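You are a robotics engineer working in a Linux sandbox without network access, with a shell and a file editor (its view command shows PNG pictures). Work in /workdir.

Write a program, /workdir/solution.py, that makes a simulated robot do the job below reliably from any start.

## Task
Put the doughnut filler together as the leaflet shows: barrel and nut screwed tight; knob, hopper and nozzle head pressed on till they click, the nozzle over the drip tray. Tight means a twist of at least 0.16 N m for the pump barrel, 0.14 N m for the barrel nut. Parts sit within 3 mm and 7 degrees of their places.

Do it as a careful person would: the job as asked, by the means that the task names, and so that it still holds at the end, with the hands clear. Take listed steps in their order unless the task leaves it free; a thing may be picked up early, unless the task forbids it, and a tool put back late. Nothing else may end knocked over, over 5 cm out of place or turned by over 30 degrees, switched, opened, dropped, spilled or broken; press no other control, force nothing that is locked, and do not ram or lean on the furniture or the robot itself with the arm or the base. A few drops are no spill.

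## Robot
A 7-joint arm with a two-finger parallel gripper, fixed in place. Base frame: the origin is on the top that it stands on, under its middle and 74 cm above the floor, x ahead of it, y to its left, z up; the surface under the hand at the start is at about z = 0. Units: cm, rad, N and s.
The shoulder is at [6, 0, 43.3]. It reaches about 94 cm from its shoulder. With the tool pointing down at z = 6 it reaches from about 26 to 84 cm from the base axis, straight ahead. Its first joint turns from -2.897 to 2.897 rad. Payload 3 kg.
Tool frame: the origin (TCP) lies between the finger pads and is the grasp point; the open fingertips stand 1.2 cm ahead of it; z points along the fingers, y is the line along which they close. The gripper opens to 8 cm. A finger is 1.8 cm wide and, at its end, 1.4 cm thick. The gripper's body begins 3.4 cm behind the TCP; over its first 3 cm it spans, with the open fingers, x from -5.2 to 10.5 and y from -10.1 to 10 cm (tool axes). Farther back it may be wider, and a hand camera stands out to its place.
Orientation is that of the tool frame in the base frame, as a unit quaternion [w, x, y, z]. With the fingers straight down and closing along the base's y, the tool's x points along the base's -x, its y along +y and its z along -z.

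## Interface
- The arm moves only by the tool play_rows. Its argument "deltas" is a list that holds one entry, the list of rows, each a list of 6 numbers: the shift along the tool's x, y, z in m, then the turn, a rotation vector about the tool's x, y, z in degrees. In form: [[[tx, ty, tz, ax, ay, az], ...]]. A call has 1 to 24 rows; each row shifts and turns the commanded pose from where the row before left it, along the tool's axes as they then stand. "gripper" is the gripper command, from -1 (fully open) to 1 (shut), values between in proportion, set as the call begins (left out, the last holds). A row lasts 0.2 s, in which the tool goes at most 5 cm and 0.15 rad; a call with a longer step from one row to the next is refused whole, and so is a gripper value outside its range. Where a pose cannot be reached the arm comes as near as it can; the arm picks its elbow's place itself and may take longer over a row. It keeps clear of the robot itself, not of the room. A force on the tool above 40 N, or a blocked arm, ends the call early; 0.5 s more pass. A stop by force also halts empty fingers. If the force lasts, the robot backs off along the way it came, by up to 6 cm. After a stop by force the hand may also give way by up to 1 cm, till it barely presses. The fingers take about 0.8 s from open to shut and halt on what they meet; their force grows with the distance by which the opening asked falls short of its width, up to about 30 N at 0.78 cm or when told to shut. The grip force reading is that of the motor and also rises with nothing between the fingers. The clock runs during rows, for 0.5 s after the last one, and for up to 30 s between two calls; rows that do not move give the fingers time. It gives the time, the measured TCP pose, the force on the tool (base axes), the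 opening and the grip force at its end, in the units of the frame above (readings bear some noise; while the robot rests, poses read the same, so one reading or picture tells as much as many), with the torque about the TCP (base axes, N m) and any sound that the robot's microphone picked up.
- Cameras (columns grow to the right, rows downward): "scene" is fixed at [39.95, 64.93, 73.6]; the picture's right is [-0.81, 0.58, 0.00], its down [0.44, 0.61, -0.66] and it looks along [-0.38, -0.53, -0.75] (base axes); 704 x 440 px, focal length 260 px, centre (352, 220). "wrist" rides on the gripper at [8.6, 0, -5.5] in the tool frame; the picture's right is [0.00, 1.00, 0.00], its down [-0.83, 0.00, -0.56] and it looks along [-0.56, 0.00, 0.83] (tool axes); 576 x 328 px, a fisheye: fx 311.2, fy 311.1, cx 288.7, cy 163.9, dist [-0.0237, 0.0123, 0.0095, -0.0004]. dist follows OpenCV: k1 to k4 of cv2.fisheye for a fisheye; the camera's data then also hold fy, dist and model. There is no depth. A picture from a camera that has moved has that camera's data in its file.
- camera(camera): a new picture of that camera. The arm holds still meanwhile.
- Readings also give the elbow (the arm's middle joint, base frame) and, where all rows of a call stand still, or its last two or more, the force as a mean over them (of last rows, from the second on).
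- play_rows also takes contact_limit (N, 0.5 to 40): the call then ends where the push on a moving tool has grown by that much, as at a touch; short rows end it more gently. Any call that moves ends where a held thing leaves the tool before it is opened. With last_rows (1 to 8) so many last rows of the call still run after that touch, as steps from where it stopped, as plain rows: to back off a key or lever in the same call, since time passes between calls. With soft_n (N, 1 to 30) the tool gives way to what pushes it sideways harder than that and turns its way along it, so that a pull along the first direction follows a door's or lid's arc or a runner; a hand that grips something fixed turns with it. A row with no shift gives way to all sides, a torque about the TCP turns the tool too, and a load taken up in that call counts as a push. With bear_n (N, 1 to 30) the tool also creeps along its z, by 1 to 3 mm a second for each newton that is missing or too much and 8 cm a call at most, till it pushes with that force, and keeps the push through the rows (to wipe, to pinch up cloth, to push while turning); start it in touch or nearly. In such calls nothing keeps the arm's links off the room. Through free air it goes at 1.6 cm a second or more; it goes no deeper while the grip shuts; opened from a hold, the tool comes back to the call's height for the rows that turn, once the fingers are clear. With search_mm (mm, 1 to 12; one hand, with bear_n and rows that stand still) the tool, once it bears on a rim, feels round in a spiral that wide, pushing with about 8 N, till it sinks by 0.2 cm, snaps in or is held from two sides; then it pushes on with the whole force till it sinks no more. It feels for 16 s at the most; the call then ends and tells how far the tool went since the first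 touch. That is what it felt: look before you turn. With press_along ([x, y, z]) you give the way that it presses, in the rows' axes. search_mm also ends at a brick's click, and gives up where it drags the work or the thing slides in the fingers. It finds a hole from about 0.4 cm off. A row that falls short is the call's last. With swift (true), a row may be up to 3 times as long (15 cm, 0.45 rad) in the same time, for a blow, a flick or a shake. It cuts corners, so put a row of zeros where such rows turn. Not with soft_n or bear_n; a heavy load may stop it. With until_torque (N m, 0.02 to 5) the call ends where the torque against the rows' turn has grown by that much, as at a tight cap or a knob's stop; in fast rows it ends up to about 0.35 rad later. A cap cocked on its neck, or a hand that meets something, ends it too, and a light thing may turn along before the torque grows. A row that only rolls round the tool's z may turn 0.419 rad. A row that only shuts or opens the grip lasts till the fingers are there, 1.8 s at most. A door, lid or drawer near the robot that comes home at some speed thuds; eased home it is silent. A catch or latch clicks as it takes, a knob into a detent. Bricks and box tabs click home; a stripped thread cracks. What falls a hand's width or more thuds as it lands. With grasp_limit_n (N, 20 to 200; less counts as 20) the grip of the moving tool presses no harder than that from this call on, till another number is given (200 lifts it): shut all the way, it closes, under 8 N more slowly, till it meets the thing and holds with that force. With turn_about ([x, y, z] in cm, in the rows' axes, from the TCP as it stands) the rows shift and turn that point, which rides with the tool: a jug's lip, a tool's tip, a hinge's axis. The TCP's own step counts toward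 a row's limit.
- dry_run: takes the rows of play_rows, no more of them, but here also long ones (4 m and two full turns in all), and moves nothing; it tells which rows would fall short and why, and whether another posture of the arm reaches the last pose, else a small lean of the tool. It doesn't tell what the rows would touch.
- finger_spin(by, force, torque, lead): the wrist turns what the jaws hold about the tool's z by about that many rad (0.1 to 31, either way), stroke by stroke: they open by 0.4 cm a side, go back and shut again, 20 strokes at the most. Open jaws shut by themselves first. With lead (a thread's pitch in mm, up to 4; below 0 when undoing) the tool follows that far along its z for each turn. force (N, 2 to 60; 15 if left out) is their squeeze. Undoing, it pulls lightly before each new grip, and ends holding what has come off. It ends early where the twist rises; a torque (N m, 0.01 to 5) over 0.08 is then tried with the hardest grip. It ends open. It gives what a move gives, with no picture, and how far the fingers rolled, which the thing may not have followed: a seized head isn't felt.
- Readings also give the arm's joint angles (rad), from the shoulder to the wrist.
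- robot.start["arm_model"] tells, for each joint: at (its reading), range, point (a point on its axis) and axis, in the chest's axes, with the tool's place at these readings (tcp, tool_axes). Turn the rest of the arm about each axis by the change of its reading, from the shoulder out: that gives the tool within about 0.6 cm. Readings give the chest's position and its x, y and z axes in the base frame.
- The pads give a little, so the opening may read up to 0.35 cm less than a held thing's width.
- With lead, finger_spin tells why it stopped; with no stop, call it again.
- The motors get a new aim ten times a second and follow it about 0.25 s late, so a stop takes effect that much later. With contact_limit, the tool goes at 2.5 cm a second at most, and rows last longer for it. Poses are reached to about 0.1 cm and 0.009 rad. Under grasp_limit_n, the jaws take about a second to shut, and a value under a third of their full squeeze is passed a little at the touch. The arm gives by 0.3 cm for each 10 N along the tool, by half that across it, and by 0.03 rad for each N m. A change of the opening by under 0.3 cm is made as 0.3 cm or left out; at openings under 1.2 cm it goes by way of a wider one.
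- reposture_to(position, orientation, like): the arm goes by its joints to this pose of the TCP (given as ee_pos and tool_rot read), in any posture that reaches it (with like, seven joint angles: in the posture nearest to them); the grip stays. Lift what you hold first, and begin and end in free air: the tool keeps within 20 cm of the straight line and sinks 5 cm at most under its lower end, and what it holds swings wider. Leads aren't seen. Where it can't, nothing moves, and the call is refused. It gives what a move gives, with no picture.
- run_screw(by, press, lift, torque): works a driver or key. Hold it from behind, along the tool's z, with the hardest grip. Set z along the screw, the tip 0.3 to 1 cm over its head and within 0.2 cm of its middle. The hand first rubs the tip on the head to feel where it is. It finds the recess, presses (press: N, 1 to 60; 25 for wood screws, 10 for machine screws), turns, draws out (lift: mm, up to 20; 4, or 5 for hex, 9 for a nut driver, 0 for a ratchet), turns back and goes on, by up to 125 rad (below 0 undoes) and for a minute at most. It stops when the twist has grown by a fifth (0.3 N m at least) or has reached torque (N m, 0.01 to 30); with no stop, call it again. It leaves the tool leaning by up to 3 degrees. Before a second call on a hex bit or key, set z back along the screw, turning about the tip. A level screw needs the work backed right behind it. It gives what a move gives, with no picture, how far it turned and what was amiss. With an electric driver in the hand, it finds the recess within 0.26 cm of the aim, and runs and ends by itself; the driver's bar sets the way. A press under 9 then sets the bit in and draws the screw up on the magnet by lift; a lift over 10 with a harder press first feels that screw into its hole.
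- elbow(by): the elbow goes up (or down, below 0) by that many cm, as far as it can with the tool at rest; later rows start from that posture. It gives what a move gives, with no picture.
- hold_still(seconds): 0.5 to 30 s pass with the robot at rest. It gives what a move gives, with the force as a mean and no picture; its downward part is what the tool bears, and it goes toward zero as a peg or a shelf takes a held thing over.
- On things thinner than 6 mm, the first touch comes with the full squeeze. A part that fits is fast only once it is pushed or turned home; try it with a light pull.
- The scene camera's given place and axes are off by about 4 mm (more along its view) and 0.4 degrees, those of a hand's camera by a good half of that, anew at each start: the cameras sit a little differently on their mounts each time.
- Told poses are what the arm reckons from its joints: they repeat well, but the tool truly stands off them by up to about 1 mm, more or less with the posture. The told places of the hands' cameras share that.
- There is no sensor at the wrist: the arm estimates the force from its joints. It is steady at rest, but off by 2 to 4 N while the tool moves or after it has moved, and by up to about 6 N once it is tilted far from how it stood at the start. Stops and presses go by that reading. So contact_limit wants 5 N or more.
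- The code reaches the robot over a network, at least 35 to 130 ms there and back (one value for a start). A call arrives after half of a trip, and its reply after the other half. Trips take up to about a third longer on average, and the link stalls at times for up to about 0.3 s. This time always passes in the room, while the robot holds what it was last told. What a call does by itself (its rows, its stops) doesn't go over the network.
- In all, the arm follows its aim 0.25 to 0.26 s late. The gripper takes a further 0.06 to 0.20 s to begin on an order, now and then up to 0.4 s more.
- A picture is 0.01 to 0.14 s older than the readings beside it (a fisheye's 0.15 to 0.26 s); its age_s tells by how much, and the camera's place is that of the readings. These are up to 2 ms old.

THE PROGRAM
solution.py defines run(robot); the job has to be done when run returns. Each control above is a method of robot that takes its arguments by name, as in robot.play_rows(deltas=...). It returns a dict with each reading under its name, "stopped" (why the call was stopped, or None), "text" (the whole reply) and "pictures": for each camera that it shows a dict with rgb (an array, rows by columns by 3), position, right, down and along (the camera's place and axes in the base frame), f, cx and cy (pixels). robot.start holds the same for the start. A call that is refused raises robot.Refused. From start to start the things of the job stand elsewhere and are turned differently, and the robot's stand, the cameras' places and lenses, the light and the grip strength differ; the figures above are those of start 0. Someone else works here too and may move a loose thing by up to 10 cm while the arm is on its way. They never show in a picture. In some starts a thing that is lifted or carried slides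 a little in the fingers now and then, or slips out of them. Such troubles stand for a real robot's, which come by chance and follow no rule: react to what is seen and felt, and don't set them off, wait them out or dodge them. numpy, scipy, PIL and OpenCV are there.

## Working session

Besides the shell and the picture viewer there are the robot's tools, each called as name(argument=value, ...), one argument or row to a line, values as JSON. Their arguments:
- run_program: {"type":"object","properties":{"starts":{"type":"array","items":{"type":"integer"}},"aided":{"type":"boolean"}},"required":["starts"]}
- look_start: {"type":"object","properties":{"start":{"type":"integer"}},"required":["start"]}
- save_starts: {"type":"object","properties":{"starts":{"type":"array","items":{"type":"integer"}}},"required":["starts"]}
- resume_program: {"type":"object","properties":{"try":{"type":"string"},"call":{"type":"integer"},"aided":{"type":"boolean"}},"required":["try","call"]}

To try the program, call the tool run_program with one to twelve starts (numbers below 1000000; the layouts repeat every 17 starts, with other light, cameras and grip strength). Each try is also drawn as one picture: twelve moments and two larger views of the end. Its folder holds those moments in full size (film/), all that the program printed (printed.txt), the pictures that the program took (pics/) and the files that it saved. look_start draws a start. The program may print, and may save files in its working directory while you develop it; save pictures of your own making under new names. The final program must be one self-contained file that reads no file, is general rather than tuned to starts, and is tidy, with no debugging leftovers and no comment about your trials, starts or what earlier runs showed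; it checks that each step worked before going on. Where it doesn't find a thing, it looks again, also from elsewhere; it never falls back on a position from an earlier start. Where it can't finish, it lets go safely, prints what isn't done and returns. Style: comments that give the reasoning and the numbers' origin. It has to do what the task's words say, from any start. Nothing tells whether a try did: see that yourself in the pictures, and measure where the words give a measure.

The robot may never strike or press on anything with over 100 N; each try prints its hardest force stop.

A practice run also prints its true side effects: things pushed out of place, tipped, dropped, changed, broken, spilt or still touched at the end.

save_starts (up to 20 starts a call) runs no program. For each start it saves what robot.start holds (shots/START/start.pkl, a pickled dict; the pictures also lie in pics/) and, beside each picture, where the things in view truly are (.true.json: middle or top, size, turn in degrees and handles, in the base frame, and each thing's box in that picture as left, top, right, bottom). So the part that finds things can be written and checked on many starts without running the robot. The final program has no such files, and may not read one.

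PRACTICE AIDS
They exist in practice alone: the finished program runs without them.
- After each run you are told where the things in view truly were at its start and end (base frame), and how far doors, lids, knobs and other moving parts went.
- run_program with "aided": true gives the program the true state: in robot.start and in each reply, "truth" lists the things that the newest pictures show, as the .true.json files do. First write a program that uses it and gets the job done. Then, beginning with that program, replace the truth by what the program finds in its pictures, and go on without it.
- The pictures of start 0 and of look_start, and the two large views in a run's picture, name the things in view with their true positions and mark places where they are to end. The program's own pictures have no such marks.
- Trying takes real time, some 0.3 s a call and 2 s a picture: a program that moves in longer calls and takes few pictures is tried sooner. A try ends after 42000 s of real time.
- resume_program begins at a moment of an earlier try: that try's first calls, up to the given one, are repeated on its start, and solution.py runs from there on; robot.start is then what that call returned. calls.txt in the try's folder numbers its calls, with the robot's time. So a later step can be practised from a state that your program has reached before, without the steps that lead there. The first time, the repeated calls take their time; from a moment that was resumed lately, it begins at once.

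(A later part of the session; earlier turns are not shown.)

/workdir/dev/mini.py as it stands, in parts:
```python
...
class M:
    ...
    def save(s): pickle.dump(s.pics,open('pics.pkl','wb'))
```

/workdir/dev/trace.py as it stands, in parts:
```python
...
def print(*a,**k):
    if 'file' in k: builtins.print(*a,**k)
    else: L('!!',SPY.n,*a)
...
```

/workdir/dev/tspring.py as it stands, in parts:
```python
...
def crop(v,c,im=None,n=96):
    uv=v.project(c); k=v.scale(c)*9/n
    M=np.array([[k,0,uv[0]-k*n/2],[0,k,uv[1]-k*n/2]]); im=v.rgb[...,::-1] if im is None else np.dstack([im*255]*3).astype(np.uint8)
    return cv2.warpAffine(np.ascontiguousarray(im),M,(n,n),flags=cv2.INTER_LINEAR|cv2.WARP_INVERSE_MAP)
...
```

run_program(
  starts=[526,527,528,529,530,531,532,533],
)

```text
start 526: the program ran to its end; ended at 1511 s after 781 calls; force stops 0; side effects: none; picture: runs/081_start526/film.png
truly, at the start (base frame, cm): filler base middle [34.2, 9.5, 3.7], turned -49.0 degrees; valve middle [39.2, 35.6, 1.8], turned 42.0 degrees; seal ring middle [9.9, 25.5, 1.0], turned -45.0 degrees; valve middle [42.8, -4.7, 0.8], turned 39.0 degrees; seal ring middle [-4.7, 24.9, 0.5], turned 149.0 degrees; hopper lid middle [73.2, -18.4, 2.0], turned -25.0 degrees; spring middle [56.4, 6.6, 2.6], turned -173.0 degrees; piston middle [47.2, -33.8, 4.5], turned -100.0 degrees; dose ring middle [40.2, -16.7, 0.6], turned -128.0 degrees; hopper middle [5.4, 46.1, 3.9], turned 93.0 degrees; nozzle head middle [28.0, 46.4, 2.2], turned 125.0 degrees; pump barrel middle [51.6, -9.0, 2.5], turned 48.0 degrees; barrel nut middle [63.3, -8.9, 1.3], turned -66.0 degrees; pump knob middle [25.2, -3.8, 1.5], turned -88.0 degrees; drying mat middle [59.7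, -9.6, 0.3], turned -51.0 degrees
truly, at the end (base frame, cm): filler base middle [34.3, 9.5, 3.7], turned -49.0 degrees; seal ring middle [31.1, 18.4, 5.7], turned -92.0 degrees; seal ring middle [43.5, 4.4, 5.7], turned -109.0 degrees; hopper lid middle [31.1, 18.3, 18.1], turned -103.0 degrees; piston middle [38.1, 10.4, 16.0], turned -44.0 degrees; dose ring middle [38.2, 10.4, 14.9], turned -87.0 degrees; hopper middle [31.1, 18.4, 11.6], turned -105.0 degrees; nozzle head middle [41.3, 2.5, 8.4], turned -49.0 degrees; barrel nut middle [38.1, 10.4, 13.5], turned -59.0 degrees; pump knob middle [38.1, 10.4, 21.0], turned -91.0 degrees; drying mat middle [16.6, 32.2, 0.3], turned -45.0 degrees
seal ring: the arm did not get through: stopped in row 6: the held thing left the tool; the commanded pose is now the measured one
hopper: it slipped out of the fingers
The filler is put together.

start 527: the program ran to its end; ended at 1407 s after 736 calls; force stops 0; side effects: none; picture: runs/081_start527/film.png
truly, at the start (base frame, cm): filler base middle [29.6, 12.7, 3.7], turned -89.0 degrees; valve middle [44.1, 26.5, 1.8], turned -100.0 degrees; seal ring middle [35.6, 40.0, 1.0], turned 20.0 degrees; valve middle [43.8, 0.7, 1.8], turned 179.0 degrees; seal ring middle [19.8, 51.6, 1.0], turned -80.0 degrees; hopper lid middle [33.6, -19.9, 2.2], turned -157.0 degrees; spring middle [16.1, -27.4, 2.6], turned 137.0 degrees; piston middle [23.7, -26.2, 5.0], turned 27.0 degrees; dose ring middle [16.4, 9.0, 0.6], turned -38.0 degrees; hopper middle [34.2, 56.0, 6.0], turned -93.0 degrees; nozzle head middle [43.1, 14.7, 2.3], turned 166.0 degrees; pump barrel middle [46.7, -9.8, 2.4], turned -22.0 degrees; barrel nut middle [32.3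, -37.9, 0.8], turned -85.0 degrees; pump knob middle [50.6, 17.0, 1.5], turned -158.0 degrees; drying mat middle [30.5, 45.3, 0.3], turned -80.0 degrees
truly, at the end (base frame, cm): filler base middle [29.6, 12.7, 3.7], turned -89.0 degrees; seal ring middle [33.1, 21.6, 5.7], turned 50.0 degrees; seal ring middle [33.3, 3.0, 5.7], turned -57.0 degrees; hopper lid middle [33.0, 21.5, 18.1], turned -97.0 degrees; spring middle [33.2, 10.9, 9.0], turned -102.0 degrees; piston middle [33.2, 10.9, 16.0], turned 102.0 degrees; dose ring middle [33.2, 10.9, 14.9], turned -29.0 degrees; hopper middle [33.0, 21.6, 11.6], turned 65.0 degrees; nozzle head middle [30.4, 2.9, 8.4], turned -90.0 degrees; pump barrel middle [33.1, 11.0, 9.5], turned 46.0 degrees; barrel nut middle [33.1, 11.0, 13.5], turned -39.0 degrees; pump knob middle [33.2, 10.9, 21.0], turned 157.0 degrees; drying mat middle [30.5, 45.3, 0.3], turned -80.0 degrees
nozzle head: it is no longer where it was seen
seal ring: it is no longer in the fingers
pump barrel: it slipped out of the fingers
hopper: it slipped out of the fingers
The filler is put together.

start 528: the program ran to its end; ended at 1404 s after 721 calls; force stops 0; side effects: none; picture: runs/081_start528/film.png
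truly, at the start (base frame, cm): filler base middle [37.2, 9.3, 3.7], turned -42.0 degrees; valve middle [37.8, -9.3, 1.8], turned -63.0 degrees; seal ring middle [11.0, 47.9, 1.0], turned -73.0 degrees; valve middle [68.2, -14.4, 2.3], turned -46.0 degrees; seal ring middle [3.4, 34.6, 1.0], turned -42.0 degrees; hopper lid middle [63.7, -22.6, 2.2], turned -116.0 degrees; spring middle [49.4, 17.8, 2.6], turned -30.0 degrees; piston middle [60.2, -6.7, 5.0], turned -25.0 degrees; dose ring middle [45.9, -7.3, 1.1], turned 141.0 degrees; hopper middle [22.2, 40.9, 6.0], turned 137.0 degrees; nozzle head middle [32.8, 38.9, 2.8], turned 133.0 degrees; pump barrel middle [40.5, -34.5, 2.0], turned -39.0 degrees; barrel nut middle [49.2, -17.7, 1.2], turned 120.0 degrees; pump knob middle [20.5, 1.5, 1.5], turned -142.0 degrees; drying mat middle [15.7, 36.3, 0.3], turned -42.0 degrees
truly, at the end (base frame, cm): filler base middle [37.2, 9.3, 3.7], turned -42.0 degrees; seal ring middle [46.9, 5.3, 5.7], turned 66.0 degrees; seal ring middle [32.9, 17.7, 5.7], turned -82.0 degrees; hopper lid middle [32.9, 17.9, 18.1], turned -97.0 degrees; spring middle [41.0, 10.7, 9.0], turned -116.0 degrees; piston middle [40.9, 10.7, 16.0], turned -67.0 degrees; dose ring middle [40.9, 10.7, 14.9], turned -170.0 degrees; hopper middle [33.0, 17.9, 11.6], turned -160.0 degrees; nozzle head middle [45.0, 3.2, 8.5], turned -42.0 degrees; pump barrel middle [40.9, 10.7, 9.5], turned -57.0 degrees; barrel nut middle [40.9, 10.7, 13.5], turned 91.0 degrees; pump knob middle [40.9, 10.7, 21.0], turned -141.0 degrees; drying mat middle [15.7, 36.3, 0.3], turned -42.0 degrees
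seal ring: it is no longer where it was seen
The filler is put together.

start 529: the program ran to its end; ended at 1381 s after 708 calls; force stops 0; side effects: none; picture: runs/081_start529/film.png
truly, at the start (base frame, cm): filler base middle [37.0, 2.6, 3.7], turned -38.0 degrees; valve middle [43.4, 28.6, 1.8], turned -175.0 degrees; seal ring middle [24.1, 21.0, 1.0], turned 142.0 degrees; valve middle [43.0, -24.1, 2.3], turned 74.0 degrees; seal ring middle [30.3, 25.2, 1.0], turned -141.0 degrees; hopper lid middle [65.6, -30.4, 2.2], turned 74.0 degrees; spring middle [22.9, -11.4, 2.6], turned -10.0 degrees; piston middle [32.6, -17.2, 4.5], turned -104.0 degrees; dose ring middle [58.6, -21.4, 1.1], turned -83.0 degrees; hopper middle [21.9, 35.3, 6.0], turned 56.0 degrees; nozzle head middle [-5.8, 29.8, 2.3], turned -161.0 degrees; pump barrel middle [44.1, 15.3, 2.0], turned -58.0 degrees; barrel nut middle [54.1, -11.5, 1.3], turned -16.0 degrees; pump knob middle [11.3, 29.7, 2.0], turned 66.0 degrees; drying mat middle [58.2, -20.9, 0.3], turned -30.0 degrees; leaflet middle [73.5, 3.7, 13.3], turned -44.0 degrees
truly, at the end (base frame, cm): filler base middle [37.0, 2.5, 3.7], turned -38.0 degrees; seal ring middle [32.2, 10.7, 5.7], turned 179.0 degrees; seal ring middle [46.9, -0.7, 5.7], turned -179.0 degrees; hopper lid middle [32.2, 10.7, 18.1], turned 111.0 degrees; spring middle [40.6, 4.1, 9.0], turned -36.0 degrees; piston middle [40.6, 4.2, 16.0], turned -97.0 degrees; dose ring middle [40.5, 4.2, 14.9], turned -45.0 degrees; hopper middle [32.1, 10.7, 11.6], turned -25.0 degrees; nozzle head middle [45.1, -2.9, 8.4], turned -38.0 degrees; pump barrel middle [40.5, 4.2, 9.5], turned -67.0 degrees; barrel nut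 middle [40.5, 4.2, 13.5], turned -13.0 degrees; pump knob middle [40.6, 4.2, 21.0], turned -59.0 degrees; drying mat middle [16.2, 24.2, 0.3], turned -45.0 degrees; leaflet middle [73.5, 3.7, 13.3], turned -44.0 degrees
barrel nut: it is no longer where it was seen
pump knob: it slipped out of the fingers
hopper lid: it slipped out of the fingers
The filler is put together.

start 530: the program ran to its end; ended at 1055 s after 526 calls; force stops 0; side effects: none; picture: runs/081_start530/film.png
truly, at the start (base frame, cm): filler base middle [38.2, 3.6, 3.7], turned -54.0 degrees; valve middle [42.0, 18.7, 1.8], turned -143.0 degrees; seal ring middle [8.4, 38.8, 0.8], turned 121.0 degrees; valve middle [72.2, -25.8, 1.8], turned 176.0 degrees; seal ring middle [39.2, 33.1, 0.5], turned 56.0 degrees; hopper lid middle [76.8, -16.5, 2.2], turned -154.0 degrees; spring middle [47.9, 21.0, 2.6], turned -156.0 degrees; piston middle [29.7, -13.7, 4.5], turned 114.0 degrees; dose ring middle [52.9, -24.0, 1.0], turned -67.0 degrees; hopper middle [50.5, 36.5, 5.5], turned -36.0 degrees; nozzle head middle [21.1, 34.7, 2.8], turned -146.0 degrees; pump barrel middle [62.2, -16.5, 2.5], turned 40.0 degrees; barrel nut middle [54.2, -13.0, 1.3], turned -21.0 degrees; pump knob middle [24.1, 46.8, 1.5], turned 36.0 degrees; drying mat middle [62.6, -13.8, 0.3], turned -45.0 degrees; leaflet middle [79.4, 6.4, 13.3], turned -46.0 degrees
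truly, at the end (base frame, cm): filler base middle [38.2, 3.6, 3.7], turned -54.0 degrees; seal ring middle [46.9, -2.3, 5.7], turned 137.0 degrees; seal ring middle [36.0, 12.7, 5.7], turned -116.0 degrees; hopper lid middle [36.0, 12.7, 18.1], turned -73.0 degrees; spring middle [42.1, 4.1, 9.0], turned -89.0 degrees; piston middle [42.2, 4.2, 16.0], turned 165.0 degrees; dose ring middle [42.2, 4.2, 14.9], turned -106.0 degrees; hopper middle [35.9, 12.7, 11.6], turned -136.0 degrees; nozzle head middle [44.5, -3.9, 8.4], turned -55.0 degrees; pump barrel middle [42.1, 4.2, 9.5], turned 96.0 degrees; barrel nut middle [42.1, 4.2, 13.5], turned -4.0 degrees; pump knob middle [42.2, 4.2, 21.0], turned -19.0 degrees; drying mat middle [16.6, 27.7, 0.3], turned -53.0 degrees
The filler is put together.

start 531: the program ran to its end; ended at 1429 s after 760 calls; force stops 0; side effects: none; picture: runs/081_start531/film.png
truly, at the start (base frame, cm): filler base middle [34.0, 9.1, 3.7], turned -41.0 degrees; valve middle [13.7, 51.7, 0.8], turned 46.0 degrees; seal ring middle [9.9, 25.5, 1.0], turned -45.0 degrees; valve middle [58.6, -4.6, 2.3], turned -163.0 degrees; seal ring middle [-2.9, 38.6, 0.5], turned 132.0 degrees; hopper lid middle [73.3, -12.4, 2.2], turned -156.0 degrees; spring middle [50.6, 16.9, 2.6], turned 22.0 degrees; piston middle [64.4, -7.4, 5.0], turned -162.0 degrees; dose ring middle [28.8, -17.7, 0.6], turned 10.0 degrees; hopper middle [25.2, 37.3, 6.0], turned -51.0 degrees; nozzle head middle [40.4, 23.5, 2.3], turned 59.0 degrees; pump barrel middle [54.7, 0.2, 2.5], turned 32.0 degrees; barrel nut middle [34.9, -26.3, 0.8], turned -86.0 degrees; pump knob middle [17.0, 43.3, 2.0], turned -170.0 degrees;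 drying mat middle [59.0, -10.3, 0.3], turned -45.0 degrees
truly, at the end (base frame, cm): filler base middle [34.0, 9.1, 3.7], turned -41.0 degrees; seal ring middle [29.8, 17.6, 5.7], turned -116.0 degrees; seal ring middle [43.8, 5.3, 5.7], turned -179.0 degrees; hopper lid middle [29.8, 17.6, 18.1], turned -167.0 degrees; spring middle [37.8, 10.5, 9.0], turned -154.0 degrees; piston middle [37.8, 10.5, 16.0], turned -143.0 degrees; dose ring middle [37.8, 10.6, 14.9], turned 64.0 degrees; hopper middle [29.7, 17.5, 11.6], turned -153.0 degrees; nozzle head middle [41.9, 3.1, 8.4], turned -40.0 degrees; pump barrel middle [37.7, 10.5, 9.5], turned -15.0 degrees; barrel nut middle [37.7, 10.5, 13.5], turned -26.0 degrees; pump knob middle [37.8, 10.5, 21.0], turned 119.0 degrees; drying mat middle [16.6, 32.2, 0.3], turned -45.0 degrees
dose ring: it is no longer where it was seen
hopper: it slipped out of the fingers
The filler is put together.

start 532: the program ran to its end; ended at 1187 s after 590 calls; force stops 0; side effects: none; picture: runs/081_start532/film.png
truly, at the start (base frame, cm): filler base middle [32.1, 19.5, 3.7], turned -86.0 degrees; valve middle [37.2, 49.1, 2.3], turned -150.0 degrees; seal ring middle [32.0, 39.0, 1.0], turned 60.0 degrees; valve middle [30.3, -18.2, 2.3], turned -47.0 degrees; seal ring middle [52.0, 47.8, 0.5], turned 132.0 degrees; hopper lid middle [41.7, -10.4, 2.2], turned -176.0 degrees; spring middle [22.2, -26.6, 2.6], turned -128.0 degrees; piston middle [28.4, 0.6, 5.0], turned 131.0 degrees; dose ring middle [17.5, 14.2, 0.6], turned 148.0 degrees; hopper middle [37.1, 59.7, 6.0], turned 109.0 degrees; nozzle head middle [51.6, 37.2, 2.3], turned -81.0 degrees; pump barrel middle [26.9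, -8.7, 2.5], turned 33.0 degrees; barrel nut middle [44.3, -20.9, 1.3], turned -126.0 degrees; pump knob middle [48.8, 29.2, 1.5], turned 128.0 degrees; drying mat middle [26.3, 48.3, 0.3], turned -87.0 degrees
truly, at the end (base frame, cm): filler base middle [32.1, 19.4, 3.7], turned -86.0 degrees; seal ring middle [36.3, 9.9, 5.7], turned 18.0 degrees; seal ring middle [35.1, 28.5, 5.7], turned 90.0 degrees; hopper lid middle [35.1, 28.4, 18.1], turned 112.0 degrees; spring middle [35.8, 17.7, 9.0], turned -36.0 degrees; piston middle [35.7, 17.9, 16.0], turned 153.0 degrees; dose ring middle [35.8, 17.9, 14.9], turned -162.0 degrees; hopper middle [35.1, 28.4, 11.6], turned -8.0 degrees; nozzle head middle [33.4, 9.7, 8.4], turned -86.0 degrees; pump barrel middle [35.7, 17.9, 9.5], turned -23.0 degrees; barrel nut middle [35.7, 17.9, 13.5], turned 23.0 degrees; pump knob middle [35.7, 17.9, 21.0], turned 101.0 degrees; drying mat middle [26.3, 48.3, 0.3], turned -87.0 degrees; leaflet middle [60.2, -0.4, 13.3], turned -93.0 degrees; drying mat middle [34.5, -9.0, 0.3], turned -90.0 degrees
The filler is put together.

start 533: the program ran to its end; ended at 1188 s after 589 calls; force stops 0; side effects: none; picture: runs/081_start533/film.png
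truly, at the start (base frame, cm): filler base middle [43.8, -3.5, 3.7], turned 140.0 degrees; valve middle [47.8, 14.5, 1.8], turned -116.0 degrees; seal ring middle [17.0, 11.3, 1.0], turned -45.0 degrees; valve middle [71.5, -9.7, 0.8], turned -51.0 degrees; seal ring middle [6.3, 28.4, 0.5], turned -62.0 degrees; hopper lid middle [79.7, -29.7, 2.2], turned 101.0 degrees; spring middle [56.6, -49.0, 2.6], turned -159.0 degrees; piston middle [38.4, -16.3, 4.5], turned -35.0 degrees; dose ring middle [65.7, -34.6, 1.1], turned 149.0 degrees; hopper middle [35.0, 32.4, 3.8], turned -82.0 degrees; nozzle head middle [32.3, 16.8, 2.8], turned -55.0 degrees; pump barrel middle [64.4, -9.7, 2.0], turned 123.0 degrees; barrel nut middle [41.9, -25.1, 0.8], turned -81.0 degrees; pump knob middle [33.0, -11.9, 1.5], turned -40.0 degrees; drying mat middle [68.5, -28.3, 0.3], turned -45.0 degrees
truly, at the end (base frame, cm): filler base middle [43.8, -3.5, 3.7], turned 140.0 degrees; seal ring middle [48.3, -11.8, 5.7], turned 80.0 degrees; seal ring middle [34.1, 0.2, 5.7], turned -147.0 degrees; hopper lid middle [48.1, -11.8, 18.1], turned -85.0 degrees; spring middle [40.1, -4.9, 9.0], turned -125.0 degrees; piston middle [40.2, -4.9, 16.0], turned 46.0 degrees; dose ring middle [40.2, -4.9, 14.9], turned -14.0 degrees; hopper middle [48.2, -11.8, 11.6], turned 77.0 degrees; nozzle head middle [35.8, 2.5, 8.4], turned 142.0 degrees; pump barrel middle [40.1, -5.0, 9.5], turned -115.0 degrees; barrel nut middle [40.1, -5.0, 13.5], turned -52.0 degrees; pump knob middle [40.2, -4.9, 21.0], turned 68.0 degrees; drying mat middle [68.4, -28.4, 0.3], turned -44.0 degrees; leaflet middle [84.8, -6.2, 13.3], turned -46.0 degrees
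The filler is put together.
```

```bash
cd /workdir && md5sum solution.py dev/final_v3.py runs/081_start533/solution.py | cut -c1-70; grep -n -i -E "open\(|pickle|truth|debug|trial|start [0-9]|TODO" solution.py | head; grep -c "print(" solution.py; rm -f a.png; python3 - <<'E'
from PIL import Image
im=Image.open('runs/081_start527/film.png'); im.crop((0,600,1280,1000)).save('a.png')
E
```

```text
0a1c98b0c5a708b41e095c988ceafd53  solution.py
0a1c98b0c5a708b41e095c988ceafd53  dev/final_v3.py
0a1c98b0c5a708b41e095c988ceafd53  runs/081_start533/solution.py
3
```

View /workdir/a.png

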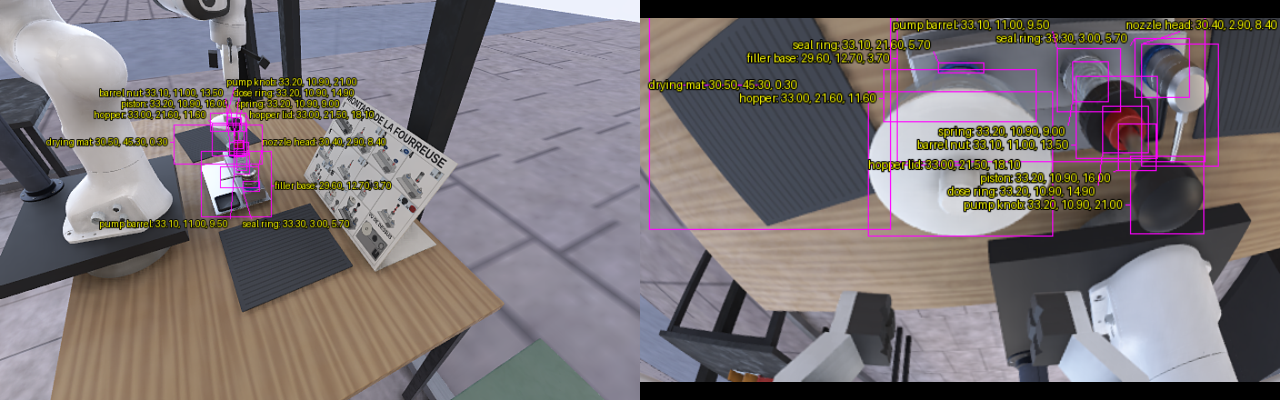

